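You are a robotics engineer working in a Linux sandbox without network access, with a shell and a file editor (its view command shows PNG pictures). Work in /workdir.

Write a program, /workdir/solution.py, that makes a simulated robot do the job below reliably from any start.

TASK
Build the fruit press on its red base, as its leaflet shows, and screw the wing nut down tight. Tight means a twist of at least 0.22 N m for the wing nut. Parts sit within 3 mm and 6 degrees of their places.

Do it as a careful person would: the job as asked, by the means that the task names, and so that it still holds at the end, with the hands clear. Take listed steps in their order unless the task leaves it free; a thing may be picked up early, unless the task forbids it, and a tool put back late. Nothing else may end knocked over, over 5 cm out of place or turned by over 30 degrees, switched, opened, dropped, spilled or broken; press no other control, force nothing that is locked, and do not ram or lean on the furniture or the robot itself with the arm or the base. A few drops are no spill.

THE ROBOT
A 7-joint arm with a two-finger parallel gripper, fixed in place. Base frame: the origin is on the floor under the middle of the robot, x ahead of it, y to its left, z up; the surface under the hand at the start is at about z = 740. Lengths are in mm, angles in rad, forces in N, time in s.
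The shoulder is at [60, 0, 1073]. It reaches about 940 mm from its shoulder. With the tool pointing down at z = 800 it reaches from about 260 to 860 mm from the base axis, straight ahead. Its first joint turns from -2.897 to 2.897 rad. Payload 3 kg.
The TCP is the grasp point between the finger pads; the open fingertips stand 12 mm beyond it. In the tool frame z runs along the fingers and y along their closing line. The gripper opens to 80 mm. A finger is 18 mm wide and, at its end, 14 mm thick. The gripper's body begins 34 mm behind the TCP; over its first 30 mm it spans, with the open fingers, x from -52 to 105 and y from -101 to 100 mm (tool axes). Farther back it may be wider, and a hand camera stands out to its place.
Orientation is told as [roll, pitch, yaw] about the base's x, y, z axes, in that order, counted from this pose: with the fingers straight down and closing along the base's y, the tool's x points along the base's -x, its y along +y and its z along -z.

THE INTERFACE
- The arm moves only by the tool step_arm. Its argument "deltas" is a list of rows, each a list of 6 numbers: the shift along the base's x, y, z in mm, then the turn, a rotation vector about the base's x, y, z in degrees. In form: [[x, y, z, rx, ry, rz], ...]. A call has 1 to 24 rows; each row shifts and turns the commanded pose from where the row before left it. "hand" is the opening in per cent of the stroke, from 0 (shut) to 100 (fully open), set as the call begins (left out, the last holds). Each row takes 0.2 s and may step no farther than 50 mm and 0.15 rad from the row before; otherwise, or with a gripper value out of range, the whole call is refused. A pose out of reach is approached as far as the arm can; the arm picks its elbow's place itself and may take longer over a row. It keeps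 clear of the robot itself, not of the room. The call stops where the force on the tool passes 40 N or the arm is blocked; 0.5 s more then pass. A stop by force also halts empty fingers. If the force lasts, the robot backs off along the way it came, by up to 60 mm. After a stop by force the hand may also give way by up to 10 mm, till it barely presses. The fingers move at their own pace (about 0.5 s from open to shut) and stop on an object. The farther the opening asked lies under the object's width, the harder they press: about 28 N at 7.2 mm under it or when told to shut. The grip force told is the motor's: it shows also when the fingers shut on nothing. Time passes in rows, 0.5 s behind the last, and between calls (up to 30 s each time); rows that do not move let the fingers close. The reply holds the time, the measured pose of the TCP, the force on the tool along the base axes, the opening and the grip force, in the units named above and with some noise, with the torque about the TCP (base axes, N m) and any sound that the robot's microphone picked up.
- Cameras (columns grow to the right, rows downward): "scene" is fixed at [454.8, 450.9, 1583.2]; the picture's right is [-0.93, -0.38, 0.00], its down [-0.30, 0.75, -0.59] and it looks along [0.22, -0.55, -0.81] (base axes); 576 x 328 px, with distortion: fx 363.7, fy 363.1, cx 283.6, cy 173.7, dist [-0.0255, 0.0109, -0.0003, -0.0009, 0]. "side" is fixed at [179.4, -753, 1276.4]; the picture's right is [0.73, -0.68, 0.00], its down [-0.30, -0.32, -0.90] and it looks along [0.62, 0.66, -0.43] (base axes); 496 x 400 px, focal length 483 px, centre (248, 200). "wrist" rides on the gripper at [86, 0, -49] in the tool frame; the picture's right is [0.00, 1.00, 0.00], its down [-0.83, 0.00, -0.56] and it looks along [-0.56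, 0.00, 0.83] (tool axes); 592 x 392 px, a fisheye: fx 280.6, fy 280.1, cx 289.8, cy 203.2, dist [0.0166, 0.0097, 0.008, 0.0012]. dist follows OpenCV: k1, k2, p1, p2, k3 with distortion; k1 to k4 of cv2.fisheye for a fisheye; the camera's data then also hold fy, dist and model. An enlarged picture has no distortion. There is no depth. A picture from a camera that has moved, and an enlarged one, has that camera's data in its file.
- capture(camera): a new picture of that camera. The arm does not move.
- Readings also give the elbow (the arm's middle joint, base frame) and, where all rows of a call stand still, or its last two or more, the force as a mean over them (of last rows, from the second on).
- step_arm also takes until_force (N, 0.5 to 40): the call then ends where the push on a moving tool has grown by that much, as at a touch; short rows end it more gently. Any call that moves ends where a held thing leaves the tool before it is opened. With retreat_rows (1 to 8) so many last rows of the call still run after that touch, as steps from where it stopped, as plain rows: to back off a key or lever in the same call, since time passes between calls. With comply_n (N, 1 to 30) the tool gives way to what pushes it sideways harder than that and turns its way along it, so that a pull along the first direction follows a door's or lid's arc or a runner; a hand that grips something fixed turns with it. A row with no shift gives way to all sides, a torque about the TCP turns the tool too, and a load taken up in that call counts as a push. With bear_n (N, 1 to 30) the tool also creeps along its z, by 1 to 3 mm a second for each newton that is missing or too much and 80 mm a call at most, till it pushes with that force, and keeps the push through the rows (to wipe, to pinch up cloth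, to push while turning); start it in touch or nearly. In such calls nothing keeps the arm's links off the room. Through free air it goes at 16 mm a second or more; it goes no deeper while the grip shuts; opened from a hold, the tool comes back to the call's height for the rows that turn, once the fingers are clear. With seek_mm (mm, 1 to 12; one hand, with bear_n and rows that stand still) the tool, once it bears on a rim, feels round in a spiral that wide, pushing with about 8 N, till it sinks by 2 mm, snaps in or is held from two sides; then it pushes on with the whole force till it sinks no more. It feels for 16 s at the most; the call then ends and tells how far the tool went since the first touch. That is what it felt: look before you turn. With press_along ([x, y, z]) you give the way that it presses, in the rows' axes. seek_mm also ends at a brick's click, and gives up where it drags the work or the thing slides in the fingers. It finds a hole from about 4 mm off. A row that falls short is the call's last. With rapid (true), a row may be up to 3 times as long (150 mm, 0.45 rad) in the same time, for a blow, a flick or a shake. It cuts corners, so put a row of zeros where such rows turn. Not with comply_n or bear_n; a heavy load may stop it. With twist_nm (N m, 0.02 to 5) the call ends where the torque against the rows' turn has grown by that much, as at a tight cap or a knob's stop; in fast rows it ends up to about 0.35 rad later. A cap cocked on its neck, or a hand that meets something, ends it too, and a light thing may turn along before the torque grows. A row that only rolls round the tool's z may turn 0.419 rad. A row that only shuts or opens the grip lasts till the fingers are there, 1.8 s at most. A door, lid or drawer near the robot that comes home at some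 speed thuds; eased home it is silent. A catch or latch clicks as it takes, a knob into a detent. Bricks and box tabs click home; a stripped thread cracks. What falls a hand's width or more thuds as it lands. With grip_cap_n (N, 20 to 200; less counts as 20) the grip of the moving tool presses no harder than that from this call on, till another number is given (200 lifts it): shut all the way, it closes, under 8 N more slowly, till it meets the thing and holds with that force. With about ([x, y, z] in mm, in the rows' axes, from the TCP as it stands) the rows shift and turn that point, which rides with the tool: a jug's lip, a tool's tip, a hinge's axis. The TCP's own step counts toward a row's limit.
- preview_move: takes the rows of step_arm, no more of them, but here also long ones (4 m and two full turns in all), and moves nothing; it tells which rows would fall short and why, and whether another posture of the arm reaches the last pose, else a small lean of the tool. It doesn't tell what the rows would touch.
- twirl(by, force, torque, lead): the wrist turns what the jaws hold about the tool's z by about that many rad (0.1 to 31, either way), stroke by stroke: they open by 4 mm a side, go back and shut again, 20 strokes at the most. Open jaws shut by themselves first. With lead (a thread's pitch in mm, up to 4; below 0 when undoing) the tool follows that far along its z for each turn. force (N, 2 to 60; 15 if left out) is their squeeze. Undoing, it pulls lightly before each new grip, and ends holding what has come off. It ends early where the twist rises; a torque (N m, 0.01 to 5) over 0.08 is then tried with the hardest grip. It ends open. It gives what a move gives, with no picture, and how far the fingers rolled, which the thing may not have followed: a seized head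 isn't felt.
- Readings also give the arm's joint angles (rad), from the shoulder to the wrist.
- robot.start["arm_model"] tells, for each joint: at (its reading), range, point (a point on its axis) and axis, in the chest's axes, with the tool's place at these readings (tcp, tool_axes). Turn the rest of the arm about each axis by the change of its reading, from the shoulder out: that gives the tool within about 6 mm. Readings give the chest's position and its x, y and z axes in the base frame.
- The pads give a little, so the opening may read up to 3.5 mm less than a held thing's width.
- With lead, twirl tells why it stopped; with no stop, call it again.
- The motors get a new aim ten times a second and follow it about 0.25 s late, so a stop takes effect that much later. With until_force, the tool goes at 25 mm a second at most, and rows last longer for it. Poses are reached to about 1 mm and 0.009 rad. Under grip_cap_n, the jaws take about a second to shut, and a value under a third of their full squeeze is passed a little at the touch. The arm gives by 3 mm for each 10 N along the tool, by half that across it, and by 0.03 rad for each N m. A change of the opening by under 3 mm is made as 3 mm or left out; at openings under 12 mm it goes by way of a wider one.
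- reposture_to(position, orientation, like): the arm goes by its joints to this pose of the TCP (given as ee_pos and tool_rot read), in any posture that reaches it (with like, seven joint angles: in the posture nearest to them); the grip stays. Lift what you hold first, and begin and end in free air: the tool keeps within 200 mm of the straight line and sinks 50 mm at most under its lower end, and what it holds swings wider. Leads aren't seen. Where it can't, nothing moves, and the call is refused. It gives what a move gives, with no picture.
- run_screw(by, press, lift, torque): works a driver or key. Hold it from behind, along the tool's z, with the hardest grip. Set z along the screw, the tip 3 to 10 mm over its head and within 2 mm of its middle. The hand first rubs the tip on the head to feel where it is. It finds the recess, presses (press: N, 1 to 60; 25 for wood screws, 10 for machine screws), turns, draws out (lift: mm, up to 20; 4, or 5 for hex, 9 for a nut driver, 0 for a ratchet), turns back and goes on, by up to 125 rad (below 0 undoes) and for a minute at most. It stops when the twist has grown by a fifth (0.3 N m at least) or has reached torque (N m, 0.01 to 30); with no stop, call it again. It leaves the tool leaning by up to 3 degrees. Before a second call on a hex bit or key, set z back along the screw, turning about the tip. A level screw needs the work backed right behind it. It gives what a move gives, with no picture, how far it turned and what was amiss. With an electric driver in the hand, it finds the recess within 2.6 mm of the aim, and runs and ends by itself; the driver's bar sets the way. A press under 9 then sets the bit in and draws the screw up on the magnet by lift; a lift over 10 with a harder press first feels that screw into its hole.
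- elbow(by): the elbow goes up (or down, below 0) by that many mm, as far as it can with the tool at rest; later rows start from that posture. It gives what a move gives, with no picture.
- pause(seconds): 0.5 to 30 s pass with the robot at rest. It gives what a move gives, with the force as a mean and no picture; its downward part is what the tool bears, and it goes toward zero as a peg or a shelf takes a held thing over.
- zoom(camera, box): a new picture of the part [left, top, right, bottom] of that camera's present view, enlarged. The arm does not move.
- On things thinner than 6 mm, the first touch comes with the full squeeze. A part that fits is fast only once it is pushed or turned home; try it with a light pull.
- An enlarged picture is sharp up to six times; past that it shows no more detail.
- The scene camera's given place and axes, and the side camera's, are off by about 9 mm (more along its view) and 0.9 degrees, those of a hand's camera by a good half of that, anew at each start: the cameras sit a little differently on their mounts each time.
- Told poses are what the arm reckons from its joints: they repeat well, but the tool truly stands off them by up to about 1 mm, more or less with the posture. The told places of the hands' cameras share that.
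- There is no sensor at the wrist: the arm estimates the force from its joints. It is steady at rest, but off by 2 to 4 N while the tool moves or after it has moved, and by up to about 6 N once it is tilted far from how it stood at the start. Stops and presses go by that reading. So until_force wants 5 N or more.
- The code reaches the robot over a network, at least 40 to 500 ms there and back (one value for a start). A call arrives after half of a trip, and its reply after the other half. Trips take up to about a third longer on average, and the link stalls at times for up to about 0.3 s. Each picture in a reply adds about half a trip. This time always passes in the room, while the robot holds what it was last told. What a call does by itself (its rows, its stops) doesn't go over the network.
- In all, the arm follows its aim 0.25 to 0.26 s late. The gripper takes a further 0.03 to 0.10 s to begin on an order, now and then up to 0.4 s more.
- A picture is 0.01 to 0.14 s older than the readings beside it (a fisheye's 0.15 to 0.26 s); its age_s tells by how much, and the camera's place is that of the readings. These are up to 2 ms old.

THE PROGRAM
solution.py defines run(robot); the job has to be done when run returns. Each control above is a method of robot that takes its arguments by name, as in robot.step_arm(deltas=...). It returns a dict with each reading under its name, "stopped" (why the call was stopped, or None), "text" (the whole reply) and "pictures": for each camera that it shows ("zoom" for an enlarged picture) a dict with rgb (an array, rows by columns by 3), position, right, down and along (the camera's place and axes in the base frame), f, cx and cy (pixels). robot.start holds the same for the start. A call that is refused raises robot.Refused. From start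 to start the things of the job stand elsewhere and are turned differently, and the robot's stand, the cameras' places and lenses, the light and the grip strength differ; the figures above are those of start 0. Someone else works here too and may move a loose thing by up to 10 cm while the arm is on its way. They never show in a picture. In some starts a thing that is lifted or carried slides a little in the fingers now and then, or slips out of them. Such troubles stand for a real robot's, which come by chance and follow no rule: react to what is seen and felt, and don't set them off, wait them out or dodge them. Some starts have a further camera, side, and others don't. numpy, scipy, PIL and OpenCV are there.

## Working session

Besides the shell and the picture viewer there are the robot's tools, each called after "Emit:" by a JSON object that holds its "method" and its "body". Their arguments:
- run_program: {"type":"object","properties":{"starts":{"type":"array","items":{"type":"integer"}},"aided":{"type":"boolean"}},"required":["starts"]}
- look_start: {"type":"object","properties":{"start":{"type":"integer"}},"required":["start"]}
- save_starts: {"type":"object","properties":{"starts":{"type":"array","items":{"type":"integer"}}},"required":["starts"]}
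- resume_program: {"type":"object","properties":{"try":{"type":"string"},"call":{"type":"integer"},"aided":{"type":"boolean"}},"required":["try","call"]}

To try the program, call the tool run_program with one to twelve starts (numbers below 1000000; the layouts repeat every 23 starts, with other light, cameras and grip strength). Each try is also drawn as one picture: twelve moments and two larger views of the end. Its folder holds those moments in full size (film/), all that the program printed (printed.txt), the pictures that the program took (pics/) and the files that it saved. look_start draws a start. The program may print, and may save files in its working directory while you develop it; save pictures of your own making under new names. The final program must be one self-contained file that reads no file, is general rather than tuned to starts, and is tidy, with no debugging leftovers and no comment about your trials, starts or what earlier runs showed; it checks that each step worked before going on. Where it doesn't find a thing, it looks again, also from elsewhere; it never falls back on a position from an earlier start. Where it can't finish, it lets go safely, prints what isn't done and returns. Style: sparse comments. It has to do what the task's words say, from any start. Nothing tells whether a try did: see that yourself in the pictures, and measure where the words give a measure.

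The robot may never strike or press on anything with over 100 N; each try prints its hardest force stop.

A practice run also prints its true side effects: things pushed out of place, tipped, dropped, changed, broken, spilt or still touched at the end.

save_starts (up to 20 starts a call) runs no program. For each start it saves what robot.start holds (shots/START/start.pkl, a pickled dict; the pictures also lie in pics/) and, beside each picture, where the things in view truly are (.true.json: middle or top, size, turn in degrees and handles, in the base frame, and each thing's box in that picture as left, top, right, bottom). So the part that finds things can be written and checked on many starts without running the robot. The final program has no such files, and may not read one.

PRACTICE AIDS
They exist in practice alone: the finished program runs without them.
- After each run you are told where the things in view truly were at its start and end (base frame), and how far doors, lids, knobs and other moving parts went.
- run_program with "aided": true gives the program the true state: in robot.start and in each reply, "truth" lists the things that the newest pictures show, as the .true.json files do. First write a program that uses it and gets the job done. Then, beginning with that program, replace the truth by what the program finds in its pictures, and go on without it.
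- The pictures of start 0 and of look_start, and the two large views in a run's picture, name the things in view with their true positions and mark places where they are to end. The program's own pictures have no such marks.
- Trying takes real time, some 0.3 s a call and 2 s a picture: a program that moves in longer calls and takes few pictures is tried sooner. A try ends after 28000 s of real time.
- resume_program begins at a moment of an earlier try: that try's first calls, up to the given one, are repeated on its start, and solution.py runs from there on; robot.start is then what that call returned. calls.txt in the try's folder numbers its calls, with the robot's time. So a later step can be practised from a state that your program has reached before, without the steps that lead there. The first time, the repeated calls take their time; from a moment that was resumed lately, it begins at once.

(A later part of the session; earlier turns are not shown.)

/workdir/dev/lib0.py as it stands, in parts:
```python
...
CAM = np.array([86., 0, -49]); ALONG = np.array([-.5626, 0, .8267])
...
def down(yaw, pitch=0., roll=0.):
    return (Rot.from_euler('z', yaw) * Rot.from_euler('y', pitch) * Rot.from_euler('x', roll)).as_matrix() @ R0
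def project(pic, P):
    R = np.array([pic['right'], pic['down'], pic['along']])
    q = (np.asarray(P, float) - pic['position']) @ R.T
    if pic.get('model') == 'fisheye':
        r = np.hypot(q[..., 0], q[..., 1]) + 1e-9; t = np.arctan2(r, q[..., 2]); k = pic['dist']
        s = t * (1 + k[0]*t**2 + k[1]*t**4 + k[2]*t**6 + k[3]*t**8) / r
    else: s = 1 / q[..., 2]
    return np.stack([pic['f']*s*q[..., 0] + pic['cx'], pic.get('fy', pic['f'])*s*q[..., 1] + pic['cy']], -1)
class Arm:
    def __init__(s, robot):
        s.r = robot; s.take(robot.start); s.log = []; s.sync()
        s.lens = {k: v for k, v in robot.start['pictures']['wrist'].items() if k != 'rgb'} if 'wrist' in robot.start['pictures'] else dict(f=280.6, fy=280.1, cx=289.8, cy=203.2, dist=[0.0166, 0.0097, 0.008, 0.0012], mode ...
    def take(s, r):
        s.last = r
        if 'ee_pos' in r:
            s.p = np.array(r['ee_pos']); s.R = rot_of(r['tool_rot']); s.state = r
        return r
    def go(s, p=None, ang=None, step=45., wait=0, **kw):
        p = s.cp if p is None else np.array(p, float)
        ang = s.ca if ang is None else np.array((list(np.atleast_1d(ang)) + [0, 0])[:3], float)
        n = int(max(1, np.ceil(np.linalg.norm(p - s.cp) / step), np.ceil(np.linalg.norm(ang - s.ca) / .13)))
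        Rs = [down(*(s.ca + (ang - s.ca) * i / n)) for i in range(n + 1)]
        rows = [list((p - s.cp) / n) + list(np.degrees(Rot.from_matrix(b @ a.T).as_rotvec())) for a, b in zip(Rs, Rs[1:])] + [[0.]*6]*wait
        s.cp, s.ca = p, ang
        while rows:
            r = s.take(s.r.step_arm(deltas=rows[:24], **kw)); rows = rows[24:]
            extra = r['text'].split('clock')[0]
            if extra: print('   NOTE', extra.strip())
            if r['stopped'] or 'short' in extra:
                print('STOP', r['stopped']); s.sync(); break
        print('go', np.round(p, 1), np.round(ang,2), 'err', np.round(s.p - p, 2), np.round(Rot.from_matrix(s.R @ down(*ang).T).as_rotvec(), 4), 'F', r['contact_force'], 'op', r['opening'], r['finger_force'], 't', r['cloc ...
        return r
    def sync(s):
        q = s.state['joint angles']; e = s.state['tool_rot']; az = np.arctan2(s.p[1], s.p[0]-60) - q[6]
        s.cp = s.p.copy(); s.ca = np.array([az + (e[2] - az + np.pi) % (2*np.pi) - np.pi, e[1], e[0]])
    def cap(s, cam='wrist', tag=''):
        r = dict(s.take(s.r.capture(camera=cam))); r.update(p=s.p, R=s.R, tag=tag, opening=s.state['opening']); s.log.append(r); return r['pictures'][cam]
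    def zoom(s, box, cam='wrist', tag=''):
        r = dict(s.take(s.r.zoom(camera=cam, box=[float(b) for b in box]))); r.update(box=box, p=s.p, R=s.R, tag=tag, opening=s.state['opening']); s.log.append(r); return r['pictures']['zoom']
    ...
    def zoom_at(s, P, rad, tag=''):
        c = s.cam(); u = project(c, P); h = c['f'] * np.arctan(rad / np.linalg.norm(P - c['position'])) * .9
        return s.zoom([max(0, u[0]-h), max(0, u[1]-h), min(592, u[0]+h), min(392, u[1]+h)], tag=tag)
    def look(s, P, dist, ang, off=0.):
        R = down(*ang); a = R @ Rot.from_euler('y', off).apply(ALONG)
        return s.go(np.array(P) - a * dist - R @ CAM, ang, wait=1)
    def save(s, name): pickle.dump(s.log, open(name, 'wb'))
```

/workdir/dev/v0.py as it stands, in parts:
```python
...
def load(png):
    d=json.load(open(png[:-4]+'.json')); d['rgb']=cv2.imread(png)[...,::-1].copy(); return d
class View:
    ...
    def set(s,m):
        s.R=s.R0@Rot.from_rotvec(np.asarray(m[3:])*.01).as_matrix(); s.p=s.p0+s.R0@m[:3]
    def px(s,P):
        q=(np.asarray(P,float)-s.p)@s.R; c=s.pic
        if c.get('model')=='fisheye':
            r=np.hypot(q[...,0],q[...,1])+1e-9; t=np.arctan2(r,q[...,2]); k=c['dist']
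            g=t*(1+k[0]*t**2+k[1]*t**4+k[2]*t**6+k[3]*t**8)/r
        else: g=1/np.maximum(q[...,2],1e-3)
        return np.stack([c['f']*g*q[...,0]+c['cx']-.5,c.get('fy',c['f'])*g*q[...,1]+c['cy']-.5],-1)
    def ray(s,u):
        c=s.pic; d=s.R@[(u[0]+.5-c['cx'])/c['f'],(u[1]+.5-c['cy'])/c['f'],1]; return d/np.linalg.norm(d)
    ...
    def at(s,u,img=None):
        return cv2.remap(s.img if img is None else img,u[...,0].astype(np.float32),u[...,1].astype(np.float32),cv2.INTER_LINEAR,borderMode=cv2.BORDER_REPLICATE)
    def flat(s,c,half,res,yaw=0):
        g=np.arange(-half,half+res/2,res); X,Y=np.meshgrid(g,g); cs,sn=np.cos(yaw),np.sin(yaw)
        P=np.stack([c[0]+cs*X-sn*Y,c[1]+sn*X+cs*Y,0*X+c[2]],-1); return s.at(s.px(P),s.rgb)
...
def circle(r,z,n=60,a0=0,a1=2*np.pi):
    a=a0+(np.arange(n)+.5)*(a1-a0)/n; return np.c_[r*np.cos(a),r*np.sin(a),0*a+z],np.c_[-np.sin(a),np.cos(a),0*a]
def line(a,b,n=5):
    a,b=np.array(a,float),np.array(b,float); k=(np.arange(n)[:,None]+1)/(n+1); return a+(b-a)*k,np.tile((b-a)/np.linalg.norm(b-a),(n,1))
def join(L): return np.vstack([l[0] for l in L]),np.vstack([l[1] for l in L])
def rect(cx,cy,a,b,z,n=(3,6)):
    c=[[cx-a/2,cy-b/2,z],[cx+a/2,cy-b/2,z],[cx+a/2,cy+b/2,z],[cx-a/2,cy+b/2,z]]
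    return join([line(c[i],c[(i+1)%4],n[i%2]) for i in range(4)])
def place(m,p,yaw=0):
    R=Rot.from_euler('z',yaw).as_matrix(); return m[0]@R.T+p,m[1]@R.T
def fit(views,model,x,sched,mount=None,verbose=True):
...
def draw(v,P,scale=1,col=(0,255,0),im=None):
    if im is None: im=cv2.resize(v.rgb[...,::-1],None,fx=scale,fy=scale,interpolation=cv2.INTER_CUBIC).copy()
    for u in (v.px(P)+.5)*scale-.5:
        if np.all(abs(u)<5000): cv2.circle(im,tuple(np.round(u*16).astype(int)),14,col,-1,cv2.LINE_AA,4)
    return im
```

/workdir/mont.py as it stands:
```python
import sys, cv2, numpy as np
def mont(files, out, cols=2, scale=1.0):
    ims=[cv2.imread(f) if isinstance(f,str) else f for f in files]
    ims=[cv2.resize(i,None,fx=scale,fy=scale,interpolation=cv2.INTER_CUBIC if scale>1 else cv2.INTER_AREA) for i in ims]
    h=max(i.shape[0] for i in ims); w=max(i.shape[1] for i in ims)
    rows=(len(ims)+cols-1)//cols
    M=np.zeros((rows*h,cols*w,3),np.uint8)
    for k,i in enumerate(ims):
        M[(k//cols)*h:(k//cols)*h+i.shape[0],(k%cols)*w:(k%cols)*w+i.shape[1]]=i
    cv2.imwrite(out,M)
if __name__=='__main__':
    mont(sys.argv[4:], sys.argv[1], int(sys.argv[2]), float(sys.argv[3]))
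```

```bash
cd /workdir; python3 - <<'EOF'
s=open('dev/lib0.py').read()
s=s.replace("""            extra = r['text'].split('clock')[0]
            if extra: print('   NOTE', extra.strip())
            if r['stopped'] or 'short' in extra:
                print('STOP', r['stopped']); s.sync(); break""","""            extra = [l for l in r['text'].split('\\n') if l.split(':')[0] not in r or l.split(':')[0] not in KNOWN]
            if extra: print('   NOTE', extra)
            if r['stopped'] or 'short by' in r['text']:
                s.sync(); break""")
s=s.replace("class Arm:","KNOWN=('clock','ee_pos','tool_rot','contact_force','wrist_torque','opening','finger_force','joint angles','elbow','chest position','chest axes',\"joints allow a turn about the tool's z of\")\nclass Arm:")
open('dev/lib0.py','w').write(s)
EOF
cat dev/lib0.py > solution.py; cat >> solution.py <<'EOF'
def run(robot):
    a = Arm(robot)
    try: main(a)
    finally: a.save('log.pkl')
def main(a):
    B = np.array([611,-150.4,784.4])
    for ang,dist,off in [((0,0),200,-.25),((0,0),400,0),((0,0),270,.3),((0,.5),230,0),((0,.5),380,0),((0,-.3),230,0),((1.5,0),270,0),((1.5,0),400,.2),((2.6,0),270,0),((0,0),270,0),((-1.5,0),270,0),((-1.5,0),400,-.2)]:
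        R=down(*ang); T=B-(R @ Rot.from_euler('y', off).apply(ALONG))*dist-R@CAM
        if T[2]<925 and np.linalg.norm(T[:2]-B[:2])<100: print('skip',ang,dist); continue
        a.go(a.cp*[1,1,0]+[0,0,max(980,a.cp[2])]); a.go(T*[1,1,0]+[0,0,max(980,T[2])],ang)
        a.look(B, dist, ang, off)
        a.zoom_at(B, 70, 'base')
        a.cap(tag='basefish')
    sd=a.r.start['pictures']['side']; print(sd['position'], sd['along'])
    az=np.arctan2(sd['along'][1],sd['along'][0])
    P=np.array([450,-150,1050.])
    a.go(P,0)
    for k,(dy,h) in enumerate([(0,15),(np.pi/2,15),(np.pi/2,100),(np.pi,15)]):
        yaw=az-np.pi/2+dy
        if k==0 and yaw<-1.9: yaw+=np.pi
        a.go(P,yaw,hand=h,wait=3)
        u=project(sd,P+[0,0,60]); h=sd['f']*130/np.linalg.norm(P-sd['position'])
        print(u,h)
        a.zoom([max(0,u[0]-h),max(0,u[1]-h*.8),min(496,u[0]+h),min(400,u[1]+h*.8)],'side','hand')
    a.go([400,-190,900],0,hand=0)
    a.go([400,-190,765],0)
    for i in range(2):
        a.go([400,-190,745],0,until_force=6,step=2)
        print(a.p, a.r.pause(seconds=.5)['contact_force'])
        a.go([400,-190,760],0)
    a.go([400,-190,900],0,hand=100)
EOF
python3 -c "
import pickle
for i in range(12):
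    sd=pickle.load(open(f'shots/{i}/start.pkl','rb'))['pictures']['side']; print(i,sd['position'],sd['along'],sd['f'])"
```

```text
0 [ 179.4 -753.  1276.4] [ 0.6174  0.6573 -0.4322] 482.7
1 [  148.7 -1238.2  1252.1] [ 0.3574  0.8839 -0.3017] 549.5
2 [ 111.6  477.4 1192.7] [ 0.6721 -0.6556 -0.3441] 484.5
3 [ 210.4 1084.9 1202.6] [ 0.3611 -0.9058 -0.2217] 549.5
4 [  12.7  811.3 1170.3] [ 0.6309 -0.7129 -0.3062] 505.5
5 [ 310.6 -579.  1280.8] [ 0.2695  0.843  -0.4656] 433.5
6 [ 175.4  820.7 1265.2] [ 0.3766 -0.7942 -0.4768] 505.9
7 [ 226.  1062.5 1155.2] [ 0.3491 -0.9177 -0.1897] 549.5
8 [ 126.   950.  1346.6] [ 0.4141 -0.8239 -0.3869] 549.5
9 [ 141.9 1128.9 1419.7] [ 0.3495 -0.8471 -0.4004] 549.5
10 [ -61.6 1091.1 1354.4] [ 0.4977 -0.7823 -0.3747] 549.5
11 [-270.1 1425.1 1420.7] [ 0.4812 -0.8153 -0.3221] 549.5
```

Emit:
{"method": "run_program", "body": {"starts": [1]}}

```text
start 1: the program ran to its end; ended at 98 s after 68 calls; force stops 0; side effects: none; picture: runs/006_start1/film.png
truly, at the start (base frame, mm): oak stave middle [688.0, 187.0, 788.0], turned 145.0 degrees; oak stave middle [666.0, 156.0, 788.0], turned 145.0 degrees; oak stave middle [644.0, 124.0, 788.0], turned 145.0 degrees; oak stave middle [622.0, 93.0, 788.0], turned 145.0 degrees; oak stave middle [600.0, 62.0, 788.0], turned 145.0 degrees; oak stave middle [726.0, 160.0, 788.0], turned 145.0 degrees; oak stave middle [704.0, 129.0, 788.0], turned 145.0 degrees; oak stave middle [682.0, 98.0, 788.0], turned 145.0 degrees; oak stave middle [660.0, 67.0, 788.0], turned 145.0 degrees; oak stave middle [638.0, 36.0, 788.0], turned 145.0 degrees; strainer plate middle [379.0, -283.0, 748.0], turned -81.0 degrees; pressing plate middle [558.0, -309.0, 753.0], turned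 -76.0 degrees; pressing block middle [655.0, -457.0, 752.0], turned -127.0 degrees; pressing block middle [717.0, -210.0, 752.0], turned -154.0 degrees; thrust collar middle [518.0, -473.0, 744.0], turned -103.0 degrees; top hoop middle [407.0, -99.0, 746.0], turned 172.0 degrees
truly, at the end (base frame, mm): oak stave middle [688.0, 187.0, 788.0], turned 145.0 degrees; oak stave middle [666.0, 156.0, 788.0], turned 145.0 degrees; oak stave middle [644.0, 124.0, 788.0], turned 145.0 degrees; oak stave middle [622.0, 93.0, 788.0], turned 145.0 degrees; oak stave middle [600.0, 62.0, 788.0], turned 145.0 degrees; oak stave middle [726.0, 160.0, 788.0], turned 145.0 degrees; oak stave middle [704.0, 129.0, 788.0], turned 145.0 degrees; oak stave middle [682.0, 98.0, 788.0], turned 145.0 degrees; oak stave middle [660.0, 67.0, 788.0], turned 145.0 degrees; oak stave middle [638.0, 36.0, 788.0], turned 145.0 degrees; strainer plate middle [379.0, -283.0, 748.0], turned -81.0 degrees; pressing plate middle [558.0, -309.0, 753.0], turned -76.0 degrees; pressing block middle [655.0, -457.0, 752.0], turned -127.0 degrees; pressing block middle [717.0, -210.0, 752.0], turned -154.0 degrees; thrust collar middle [518.0, -473.0, 744.0], turned -103.0 degrees; top hoop middle [407.0, -99.0, 746.0], turned 172.0 degrees
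5 -0.08] [-0.002  -0.0001  0.003 ] F [1.2, -0.8, -2.1] op 80.0 0.0 t 58.4
   NOTE ['mean force: [1.46, -0.91, -2.55]']
go [ 596.8   49.3 1014.8] [-1.5  0.   0. ] err [-0.03 -0.05 -0.28] [0.002  0.0001 0.003 ] F [1.4, -0.9, -2.5] op 80.0 0.2 t 59.7
[  148.7 -1238.2  1252.1] [ 0.3574  0.8839 -0.3017]
go [ 450. -150. 1050.] [0. 0. 0.] err [ 0.3  0.6 -0.7] [ 0.003 -0.002 -0.002] F [1.5, -0.2, -0.7] op 80.0 0.1 t 64.3
   NOTE ['mean force: [0.58, 1.31, -0.43]']
go [ 450. -150. 1050.] [-0.38  0.    0.  ] err [ 0.5  0.  -0.8] [ 0.0028 -0.0011  0.0022] F [0.5, 1.5, -0.1] op 12.0 0.1 t 66.4
[184.46019455  99.73972395] 62.27521373777882
   NOTE ['mean force: [1.34, -0.23, -1.86]']
go [ 450. -150. 1050.] [1.19 0.   0.  ] err [ 0.7  0.4 -0.6] [ 0.0037 -0.0015  0.0004] F [1.4, -0.5, -1.8] op 12.0 0.0 t 71.1
[184.46019455  99.73972395] 62.27521373777882
   NOTE ['mean force: [1.39, -0.41, -1.77]']
go [ 450. -150. 1050.] [1.19 0.   0.  ] err [ 0.7  0.4 -0.6] [ 0.0037 -0.0015  0.0004] F [1.4, -0.4, -1.8] op 80.0 0.0 t 73.8
[184.46019455  99.73972395] 62.27521373777882
   NOTE ['mean force: [0.73, -0.21, -2.84]']
go [ 450. -150. 1050.] [2.76 0.   0.  ] err [ 0.3  0.  -0.3] [-0.0019  0.0008 -0.0003] F [0.9, -0.4, -3.0] op 12.0 0.0 t 78.6
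[184.46019455  99.73972395] 62.27521373777882
go [ 400. -190.  900.] [0. 0. 0.] err [ 0.4  0.3 -0.3] [ 0.005 -0.    -0.005] F [0.9, 0.2, -0.7] op 0.0 17.5 t 84.5
go [ 400. -190.  765.] [0. 0. 0.] err [ 0.4 -0.1 -0.6] [ 0.005  0.002 -0.   ] F [-0.3, -0.7, -0.6] op 0.0 18.3 t 86.0
   NOTE ["stopped in row 8: the force on the tool changed by as much as was asked; the commanded pose now lies on the row's line, as far along as the tool got"]
go [ 400. -190.  745.] [0. 0. 0.] err [-0.2  0.4  7.7] [ 0.005 -0.    -0.002] F [1.0, 0.2, 0.3] op 0.0 17.7 t 88.5
[ 399.8 -189.6  752.7] [1.0, 0.0, 0.0]
go [ 400. -190.  760.] [0. 0. 0.] err [ 0.1  1.  -0.4] [-0.007  0.002 -0.002] F [0.6, 0.3, -2.0] op 0.0 18.2 t 91.0
   NOTE ["stopped in row 6: the force on the tool changed by as much as was asked; the commanded pose now lies on the row's line, as far along as the tool got"]
go [ 400. -190.  745.] [0. 0. 0.] err [0.1 0.5 7.6] [-0.007  0.002 -0.002] F [0.2, -0.4, -0.8] op 0.0 17.7 t 93.2
[ 400.1 -189.5  752.6] [0.1, -0.3, -0.5]
go [ 400. -190.  760.] [0. 0. 0.] err [-0.4 -0.8 -0.5] [ 0.003 -0.002  0.003] F [1.2, 0.1, -1.5] op 0.0 17.8 t 95.7
go [ 400. -190.  900.] [0. 0. 0.] err [-0.5 -0.2 -0.4] [ 0.    -0.005  0.004] F [1.1, -0.3, -2.6] op 80.0 0.0 t 97.4
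```

```bash
cd /workdir; cat > dev/m3.py <<'EOF'
import sys; sys.path+=['/workdir/dev','/workdir']
from v0 import *; from mont import mont
np.set_printoptions(precision=2,suppress=True,linewidth=200)
L=pickle.load(open('/workdir/runs/006_start1/log.pkl','rb'))
V=[View(l['pictures']['zoom']) for l in L if l['tag']=='base']
F=[View(l['pictures']['wrist']) for l in L if l['tag']=='basefish']
def base(d):
    rc,a,b,ro,ri=d
    return join([place(rect(rc,0,a,b,0),0,k*np.pi/5) for k in range(10)]+[circle(ro,0),circle(ri,0)])
M=lambda x,v:place(base(x[10:15]),x[:3],x[3])
x=np.load('/workdir/dev/x2.npy')
x=fit(V,M,x,[6,4,4,3,3,2,2,2],slice(4,10)); print(x)
np.save('/workdir/dev/x3.npy',x)
for v in V+F: v.set(x[4:10])
for v,f in zip(V,F): print(fit([v],lambda y,v:place(base(x[10:]),y[:3],y[3]),x[:4],[6,4,3,2,2],verbose=False)-x[:4], fit([f],lambda y,v:place(base(x[10:]),y[:3],y[3]),x[:4],[2,2,1.5],verbose=False)-x[:4], v.pic['f'],v.pic['cx'],v.pic['cy'])
ims=[]
from lib0 import down
for l in L:
    if l['tag']=='hand':
        v=View(l['pictures']['zoom']); R=l['R']; p=l['p']
        P=[p+R@[x,y,z] for x in (-52,0,105) for y in(0,) for z in (12,0,-34,-64)]+[p+R@[0,y,z] for y in(-100,-46,46,100) for z in (0,-34,-64)]
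        ims.append(draw(v,np.array(P),1.6))
mont(ims,'/workdir/pics/m1.png',2,1)
EOF
python3 dev/m3.py
```

```text
n 2867 med 0.441 inl 0.79
[ 611.06 -150.34  784.22    0.     -2.85   -0.53    2.92    0.32    0.15    0.22   46.     13.19   25.21   56.97   36.87]
[ 0.11 -0.11  0.38  0.  ] [  7.82  -0.03 -12.63  -0.01] 1866.3 297.0 297.5
[ 0.04 -0.03 -0.09 -0.  ] [ 1.2   0.07 -0.25  0.  ] 1136.4 297.4 675.1
[-0.02  0.05  0.01 -0.  ] [-0.55 -0.17  2.09  0.04] 1060.9 295.8 298.4
[ 0.04  0.23 -0.12 -0.  ] [0. 0. 0. 0.] 1771.5 296.6 298.2
[ 0.15 -0.43  0.33  0.  ] [ 0.48 -1.16  2.64  0.  ] 1251.2 295.3 293.8
[ 0.01  0.04 -0.25  0.  ] [0.27 0.14 3.3  0.  ] 1795.5 298.2 669.6
[ 0.03 -0.13  0.55  0.  ] [-0.33 -0.11  0.96  0.  ] 1251.2 294.7 290.5
[ 0.1  -0.08 -0.22 -0.  ] [ 3.07 -0.   -5.85 -0.01] 1248.9 296.7 295.5
[-0.01  0.36  0.64 -0.  ] [-0.61 -0.02  0.94 -0.  ] 1251.2 298.0 289.4
[-0.22  0.3   0.09 -0.  ] [ 0.07 -0.22  1.17  0.01] 1788.2 298.6 -81.7
```

View /workdir/pics/m1.png

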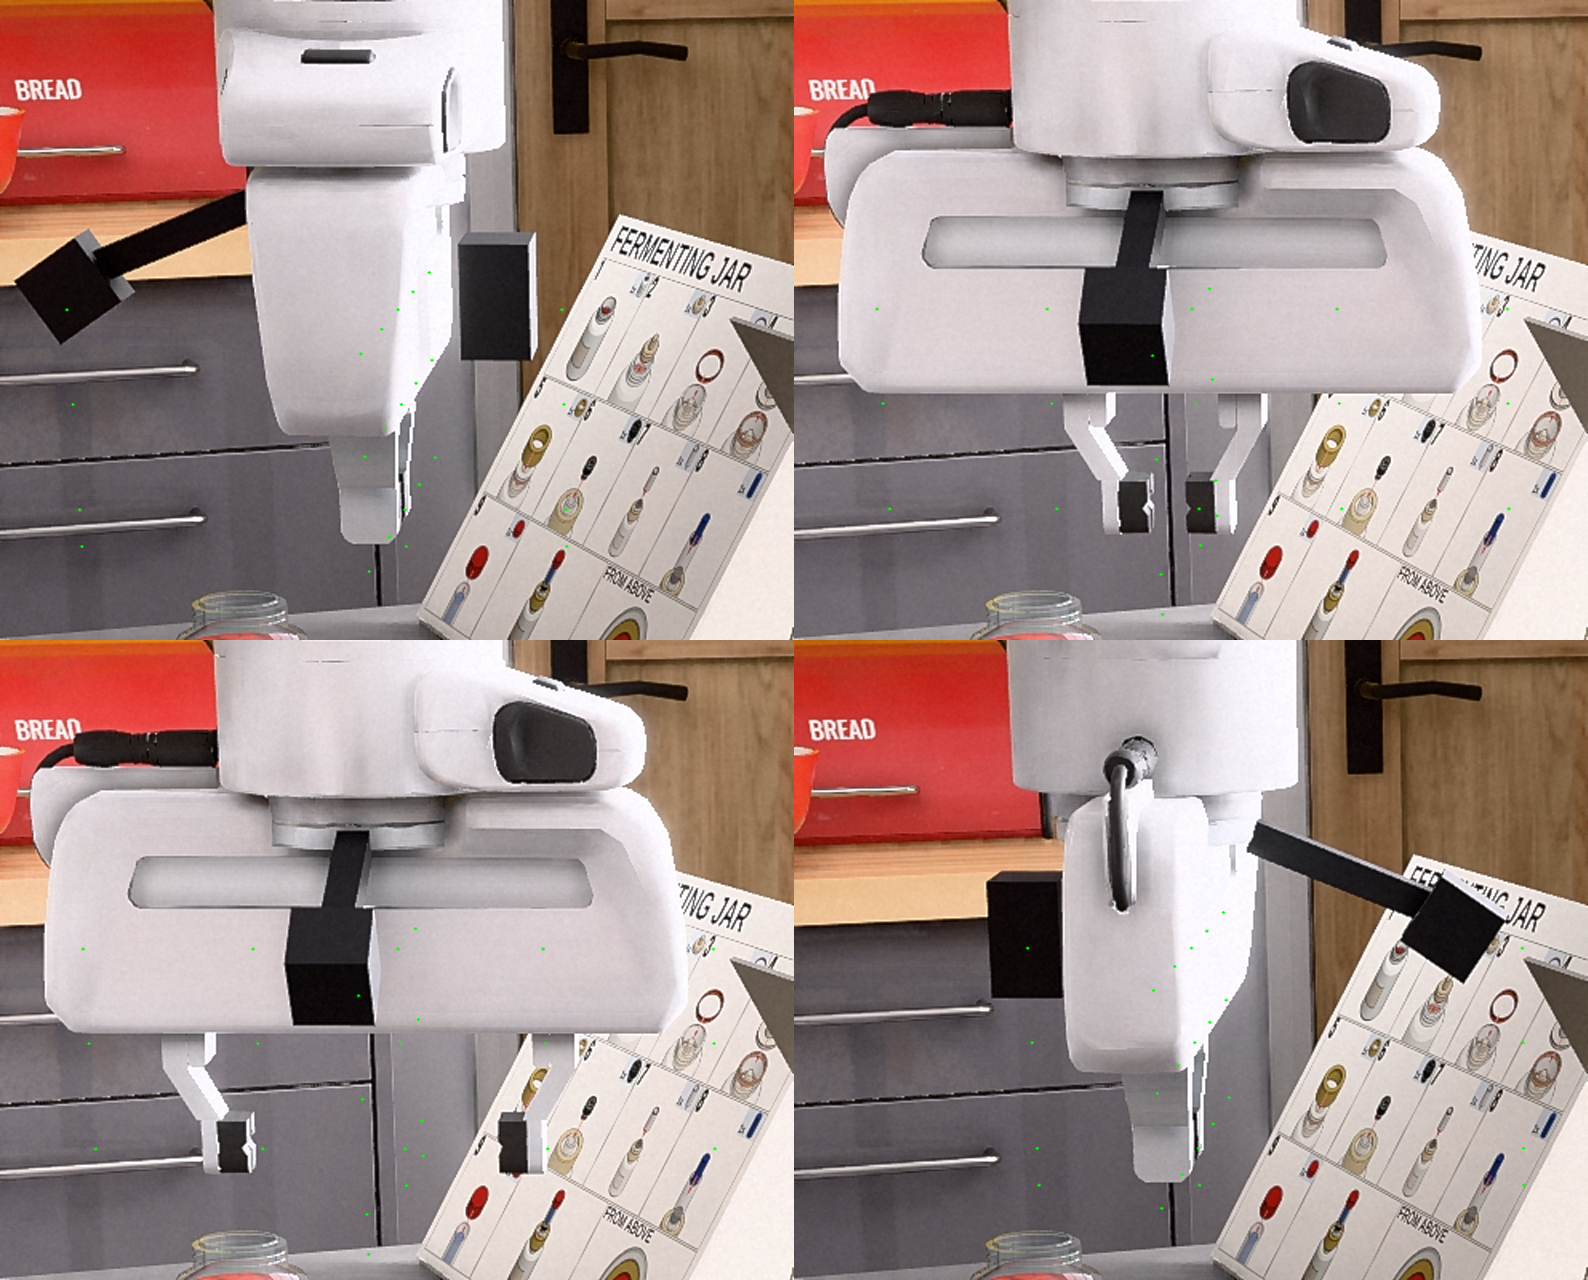

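```bash
cd /workdir; cat > dev/m4.py <<'EOF'
import sys; sys.path+=['/workdir/dev','/workdir']
from v0 import *; from mont import mont
np.set_printoptions(precision=2,suppress=True,linewidth=200)
m=np.load('/workdir/dev/x3.npy')[4:10]
L=pickle.load(open('/workdir/runs/005_start1/log.pkl','rb'))
G={}
for l in L: G.setdefault(l['tag'],[]).append(View(l['pictures']['zoom'],m))
init={'strainer':([379,-283],[(33.6,742),(10.2,756),(7,756)]),'plate':([558,-309],[(34.5,750),(14,766),(7.5,766)]),'collar':([518,-473],[(14,749),(7.5,749)]),'block':([655,-457],[(22.5,764),(8.5,764)]),'hoop':([407,-99],[(55.5,753),(37,753)]),'nut':([434,80],[(11,765),(6.5,765)])}
ims=[]
for k,(c,cs) in init.items():
    V=G[k]
    if k=='block': V=V[:2]
    if k=='nut':
        def tri(rs):
            A=sum(np.eye(3)-np.outer(d,d) for o,d in rs); b=sum((np.eye(3)-np.outer(d,d))@o for o,d in rs); return np.linalg.solve(A,b)
        T=tri([(V[0].p,V[0].ray([305/.75,113/.75])),(V[1].p,V[1].ray([309/.75,126/.75])),(V[2].p,V[2].ray([128/.75,140/.75]))]); print(T); c=T[:2]; cs=[(11,T[2]),(6.5,T[2])]
    x=fit(V,lambda x,v:place(join([circle(r,z) for r,z in cs]),[x[0],x[1],x[2]]),np.r_[c,0],[14,12,10,8,8,6])
    M=lambda x,v:place(join([circle(r,z) for r,z in x[2:].reshape(-1,2)]),[x[0],x[1],0])
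    x=fit(V,M,np.r_[x[:2],(np.array(cs)+[0,x[2]]).ravel()],[8,6,4,4,3,3]); print(k,x)
    ims+=[draw(V[0],M(x,0)[0],.8)]
    if k=='nut': ims+=[cv2.resize(V[2].flat([x[0],x[1],x[3]],35,.15)[...,::-1],(473,473))]
    if k=='plate':ims+=[draw(V[1],place(join([circle(r,z,30) for r,z in[(35.5,740),(35.5,749),(15,750),(15,765),(6.5,765)]]),[x[0],x[1],0])[0],.8)]
mont(ims,'/workdir/pics/m1.png',4,1)
V=G['rack']
def rack(x):
    return place(join([rect(i*x[4],j*x[5],x[6],x[7],0) for i in(-.5,.5) for j in range(-2,3)]),x[:3],x[3])
x=fit(V[::2],lambda x,v:rack(np.r_[x,46,38,10,22]),[663,111.4,831,np.radians(145)],[5,4,3,2]); print(x)
x=fit(V,lambda x,v:rack(x),np.r_[x,46,38,9,21],[3,2,2,2]); print(x)
EOF
python3 dev/m4.py
```

```text
n 531 med 0.926 inl 0.52
n 516 med 0.512 inl 0.69
strainer [ 380.23 -284.06   34.05  742.13   10.25  755.72    6.96  755.82]
n 513 med 1.132 inl 0.45
n 502 med 0.804 inl 0.56
plate [ 558.74 -309.55   35.35  750.97   14.05  766.24    7.55  766.35]
n 349 med 1.763 inl 0.34
n 328 med 0.545 inl 0.59
collar [ 519.1  -473.52   14.22  749.5     7.61  749.48]
n 235 med 0.867 inl 0.57
n 231 med 0.222 inl 0.92
block [ 655.89 -457.54   22.45  764.81    8.73  764.81]
n 350 med 0.999 inl 0.5
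n 349 med 0.62 inl 0.67
hoop [408.14 -99.44  55.54 752.86  37.37 753.1 ]
[422.77  73.81 761.13]
n 336 med 1.683 inl 0.29
n 353 med 0.774 inl 0.59
nut [422.8   73.63  11.54 761.92   6.68 762.45]
n 711 med 0.468 inl 0.87
[663.75 111.22 830.26   2.53]
n 939 med 0.53 inl 0.65
[664.22 111.   830.     2.53  46.08  38.     9.19  22.11]
```

View /workdir/pics/m1.png

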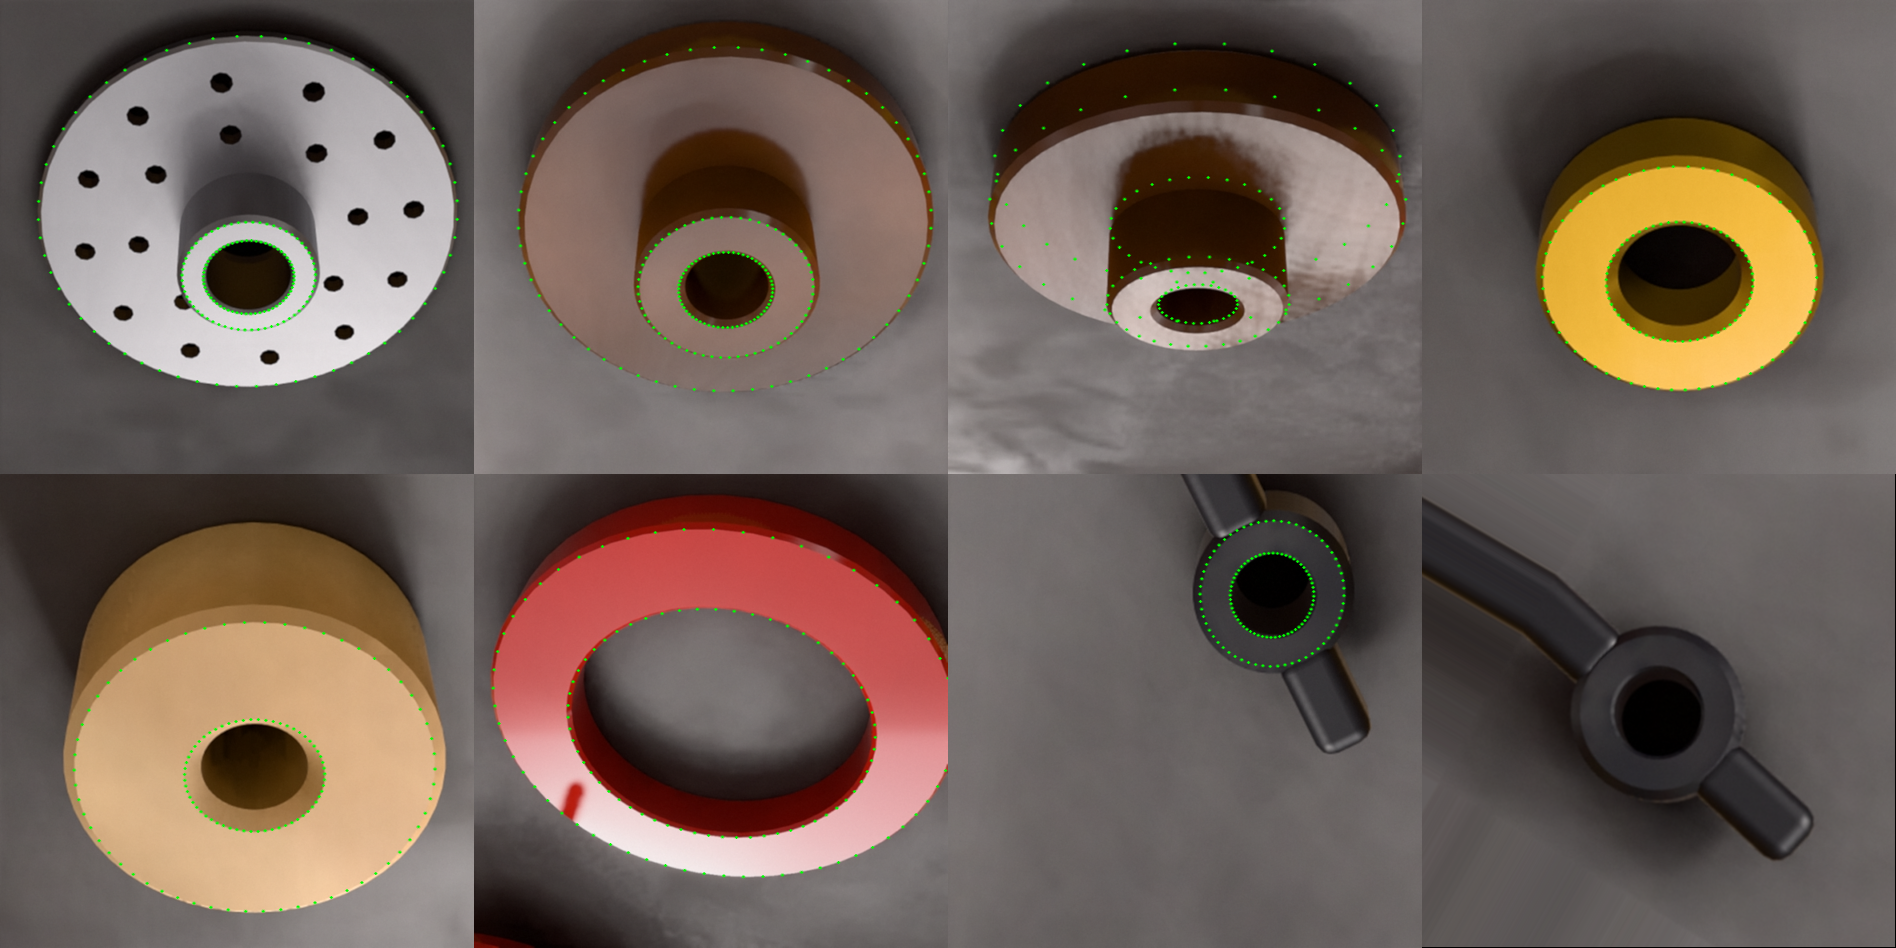

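```bash
cd /workdir; cat > dev/m5.py <<'EOF'
import sys; sys.path+=['/workdir/dev','/workdir']
from v0 import *; from mont import mont
np.set_printoptions(precision=1,suppress=True,linewidth=200)
ims=[]
for i in (0,1,5,6,9,11):
    s=pickle.load(open(f'/workdir/shots/{i}/start.pkl','rb'))
    v=View(s['pictures']['wrist'])
    X,Y=np.meshgrid(np.arange(1100,200,-2.),np.arange(900,-900,-2.),indexing='ij')
    im=v.at(v.px(np.stack([X,Y,0*X+740],-1)),v.rgb)[...,::-1].copy()
    for x in range(300,1100,100): cv2.line(im,(0,(1100-x)//2),(900,(1100-x)//2),(0,160,0),1); cv2.putText(im,str(x),(0,(1100-x)//2),0,.4,(0,255,255))
    for y in range(-800,900,200): cv2.line(im,((900-y)//2,0),((900-y)//2,450),(0,160,0),1); cv2.putText(im,str(y),((900-y)//2,445),0,.4,(0,255,255))
    cv2.circle(im,(450,520),400,(255,0,0),1)
    ims.append(im)
mont(ims,'/workdir/pics/m1.png',2,1)
EOF
python3 dev/m5.py
```

```text
(no output)
```

View /workdir/pics/m1.png

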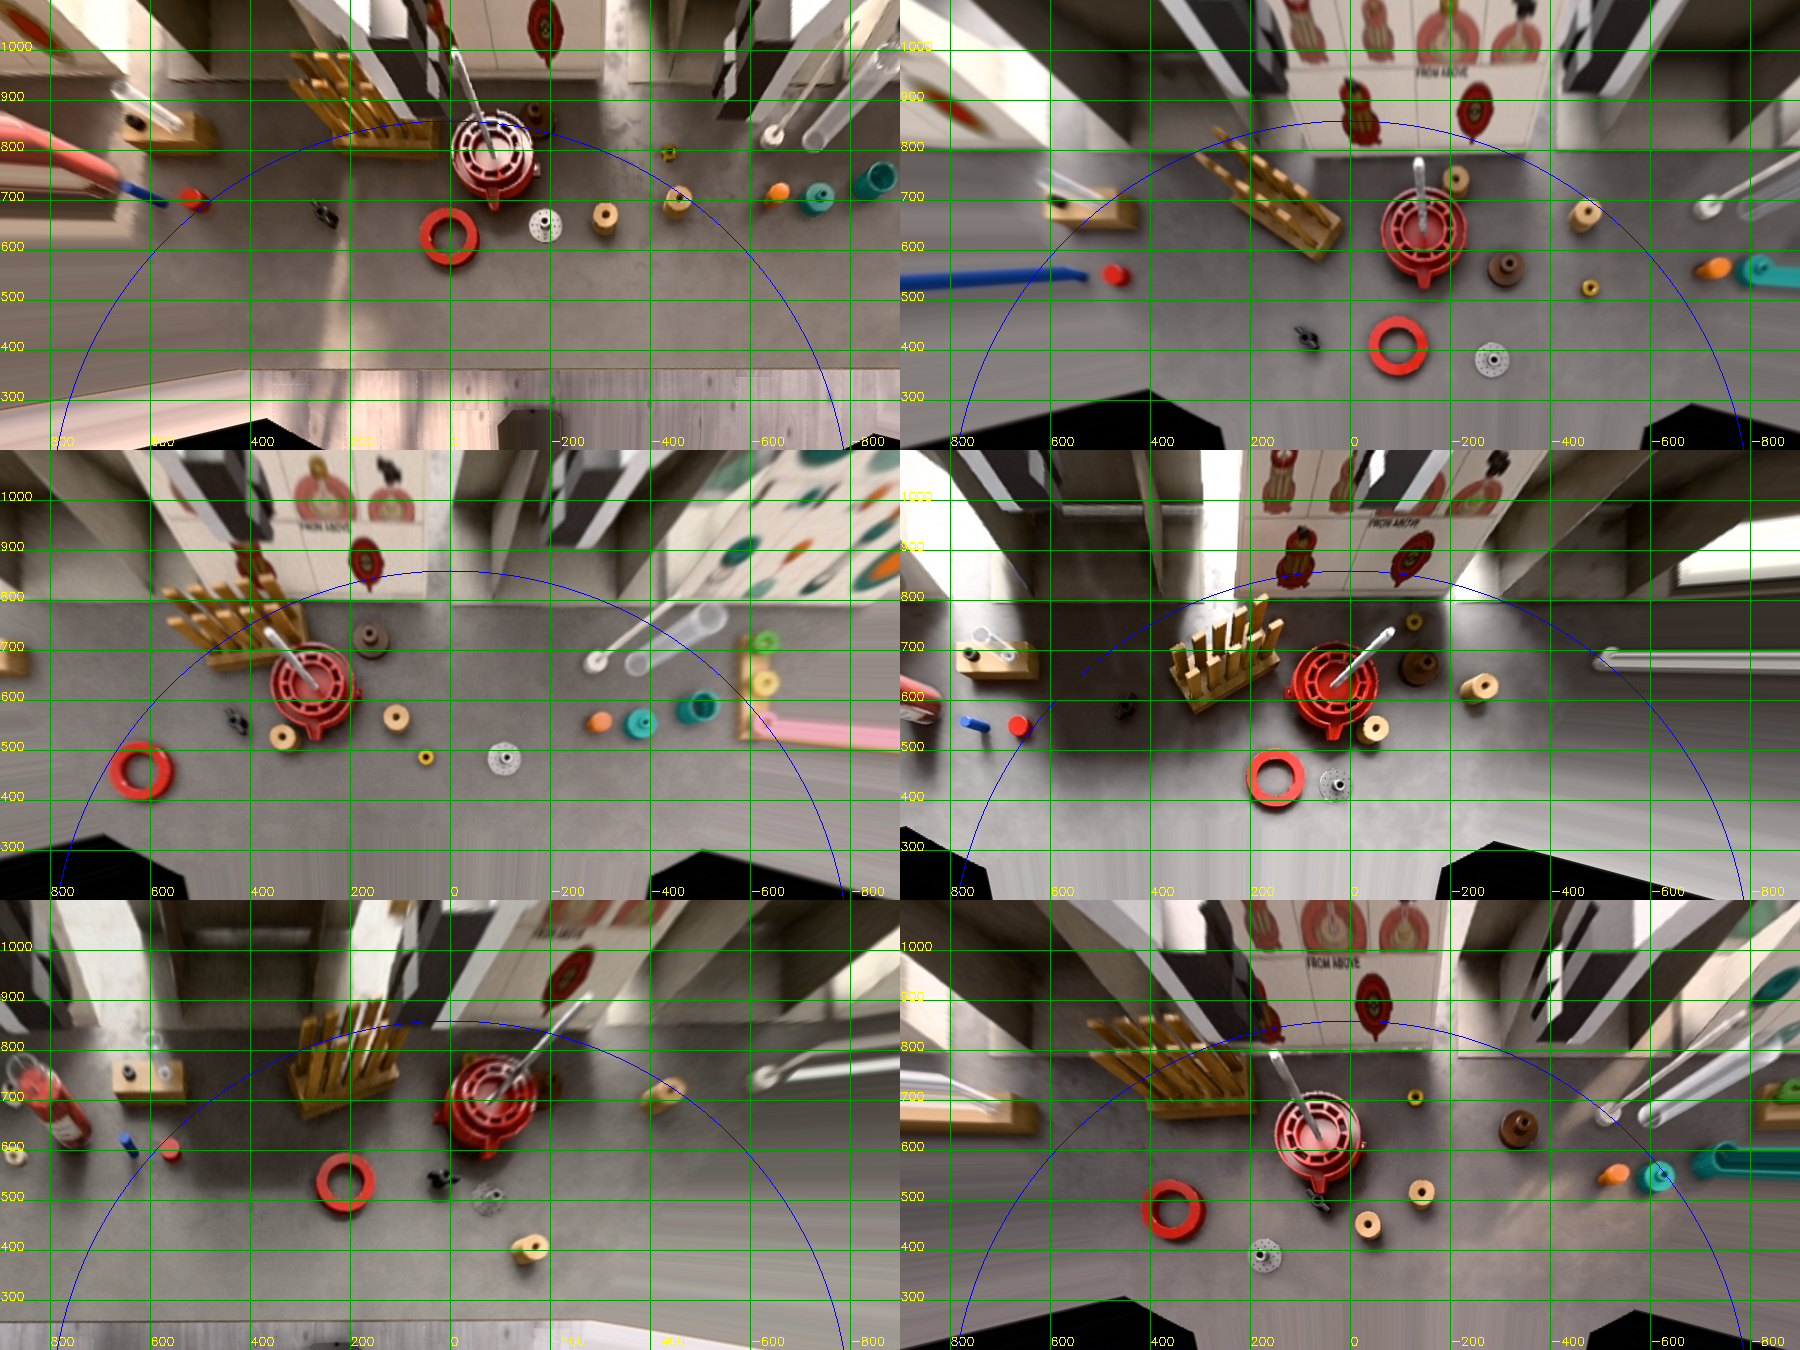

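```bash
cd /workdir; python3 mont.py pics/m1.png 2 1.6 shots/2/pics/000_scene.png shots/2/pics/000_side.png shots/3/pics/000_scene.png shots/3/pics/000_side.png
```

```text
(no output)
```

View /workdir/pics/m1.png

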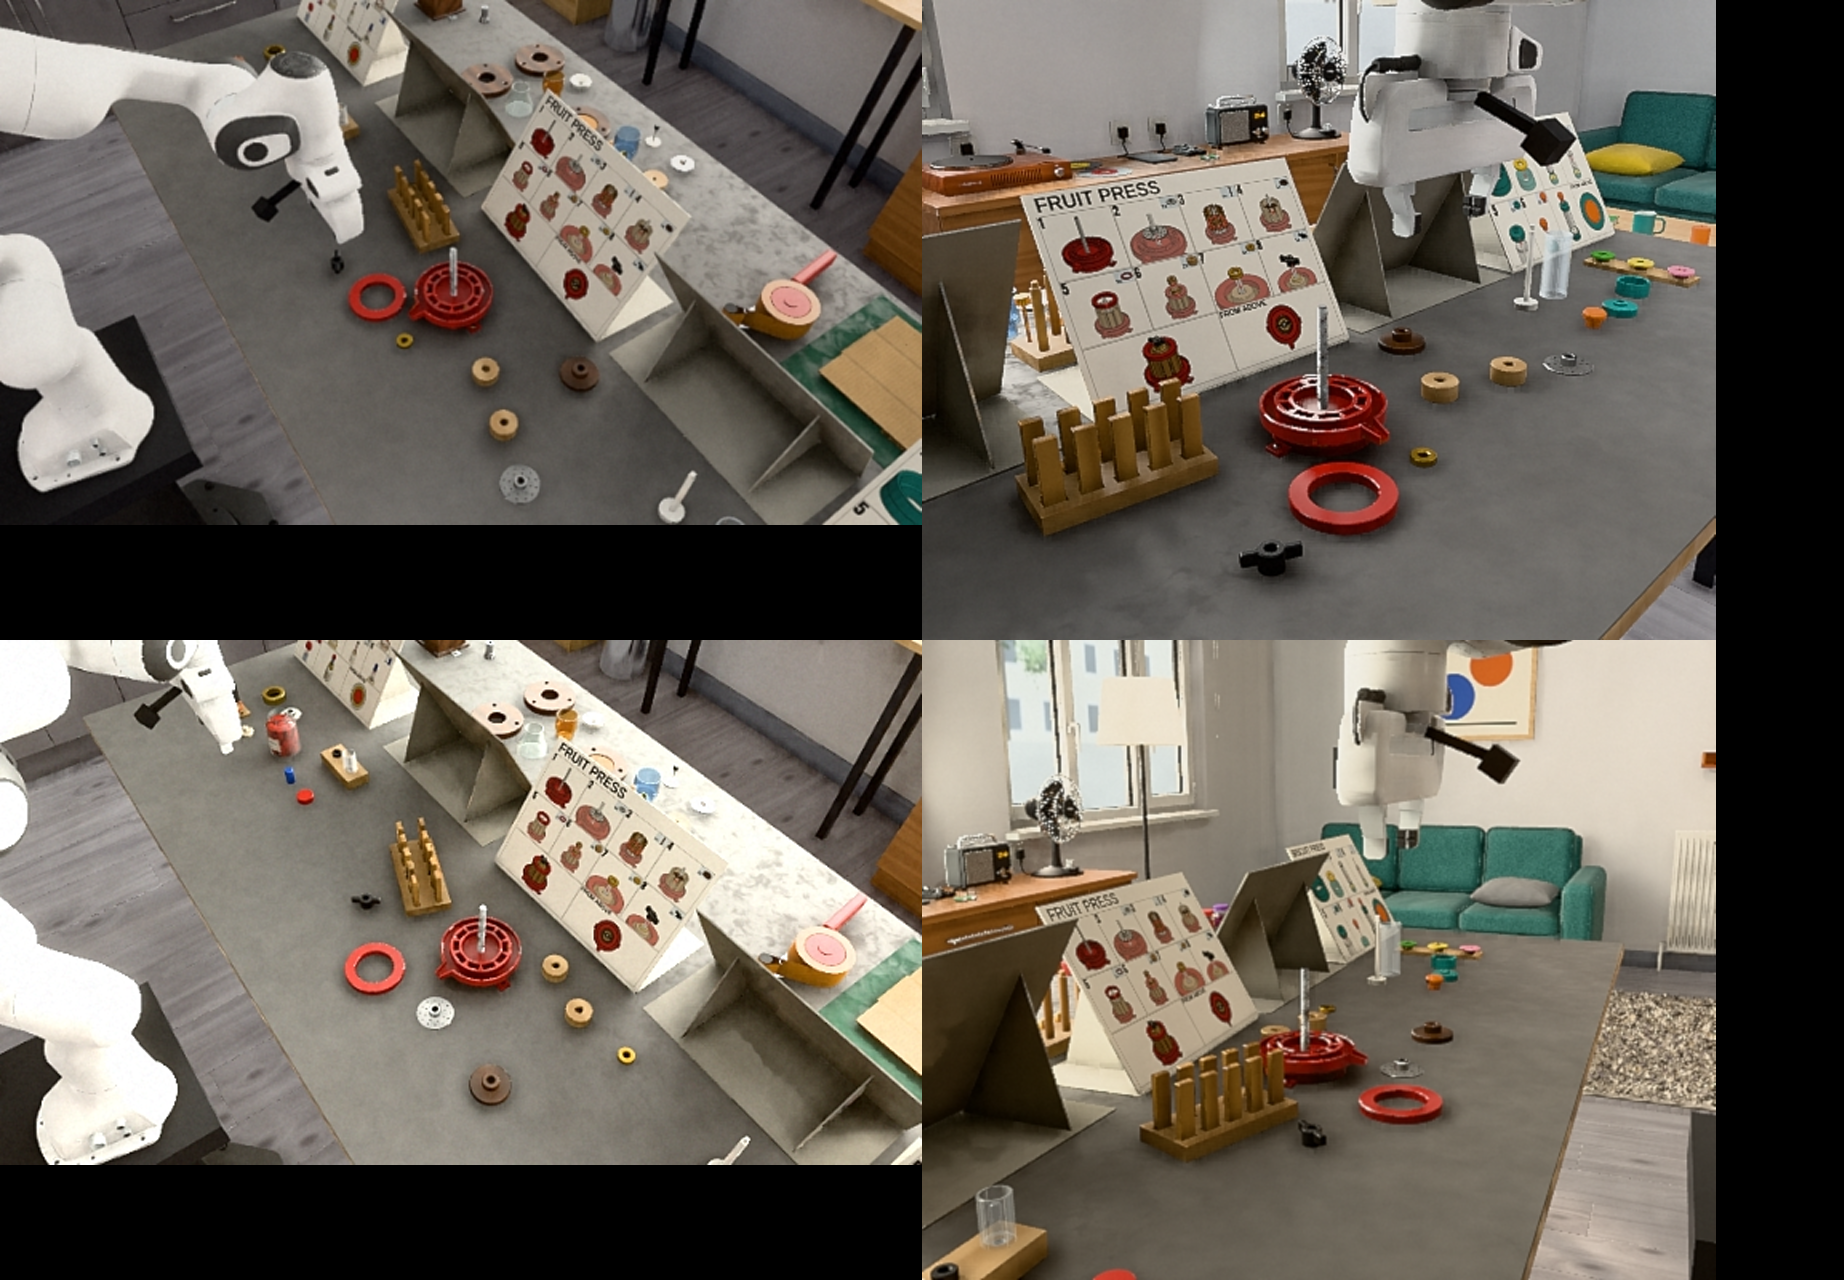

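```bash
cd /workdir; cat > dev/m6.py <<'EOF'
import sys; sys.path+=['/workdir/dev','/workdir']
from v0 import *
np.set_printoptions(precision=1,suppress=True,linewidth=200)
def tri(rs):
    A=sum(np.eye(3)-np.outer(d,d) for o,d in rs); b=sum((np.eye(3)-np.outer(d,d))@o for o,d in rs); X=np.linalg.solve(A,b); return X,[round(np.linalg.norm(np.cross(X-o,d))) for o,d in rs]
s=pickle.load(open(f'/workdir/shots/3/start.pkl','rb')); a=View(s['pictures']['scene']); b=View(s['pictures']['side'])
for n,u,w in [('tip',(483,907),(1305,970)),('leaf TL',(560,737),(1037,908)),('leaf TR',(727,862),(1182,873)),('leaf BL',(496,864),(1141,1094)),('leaf BR',(636,992),(1257,1018)),('standL top near',(531,782),(1075,918)),('standL foot',(483,845),(1115,1108)),('standR top',(695,912),(1247,873)),('standL gusset foot',(466,818),(1069,1129)),('standL gusset top',(497,745),(1025,975))]:
    print(n,*tri([(a.p,a.ray([u[0]/1.6,(u[1]-640)/1.6])),(b.p,b.ray([(w[0]-922)/1.6,(w[1]-640)/1.6]))]))
EOF
python3 dev/m6.py
```

```text
tip [ 713.3 -103.8  897.6] [9, 9]
leaf TL [1042.9   89.4 1003.9] [9, 9]
leaf TR [1053.8 -330.6 1004. ] [10, 10]
leaf BL [890.9  79.7 740.2] [8, 8]
leaf BR [ 908.7 -336.   737.3] [10, 10]
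standL top near [970.3  71.4 971. ] [18, 18]
standL foot [897.2 138.6 742.4] [11, 11]
standR top [ 936.7 -371.8 1001. ] [5, 5]
standL gusset foot [910.6 224.6 746.6] [14, 14]
standL gusset top [976.2 204.1 939.2] [11, 11]
```

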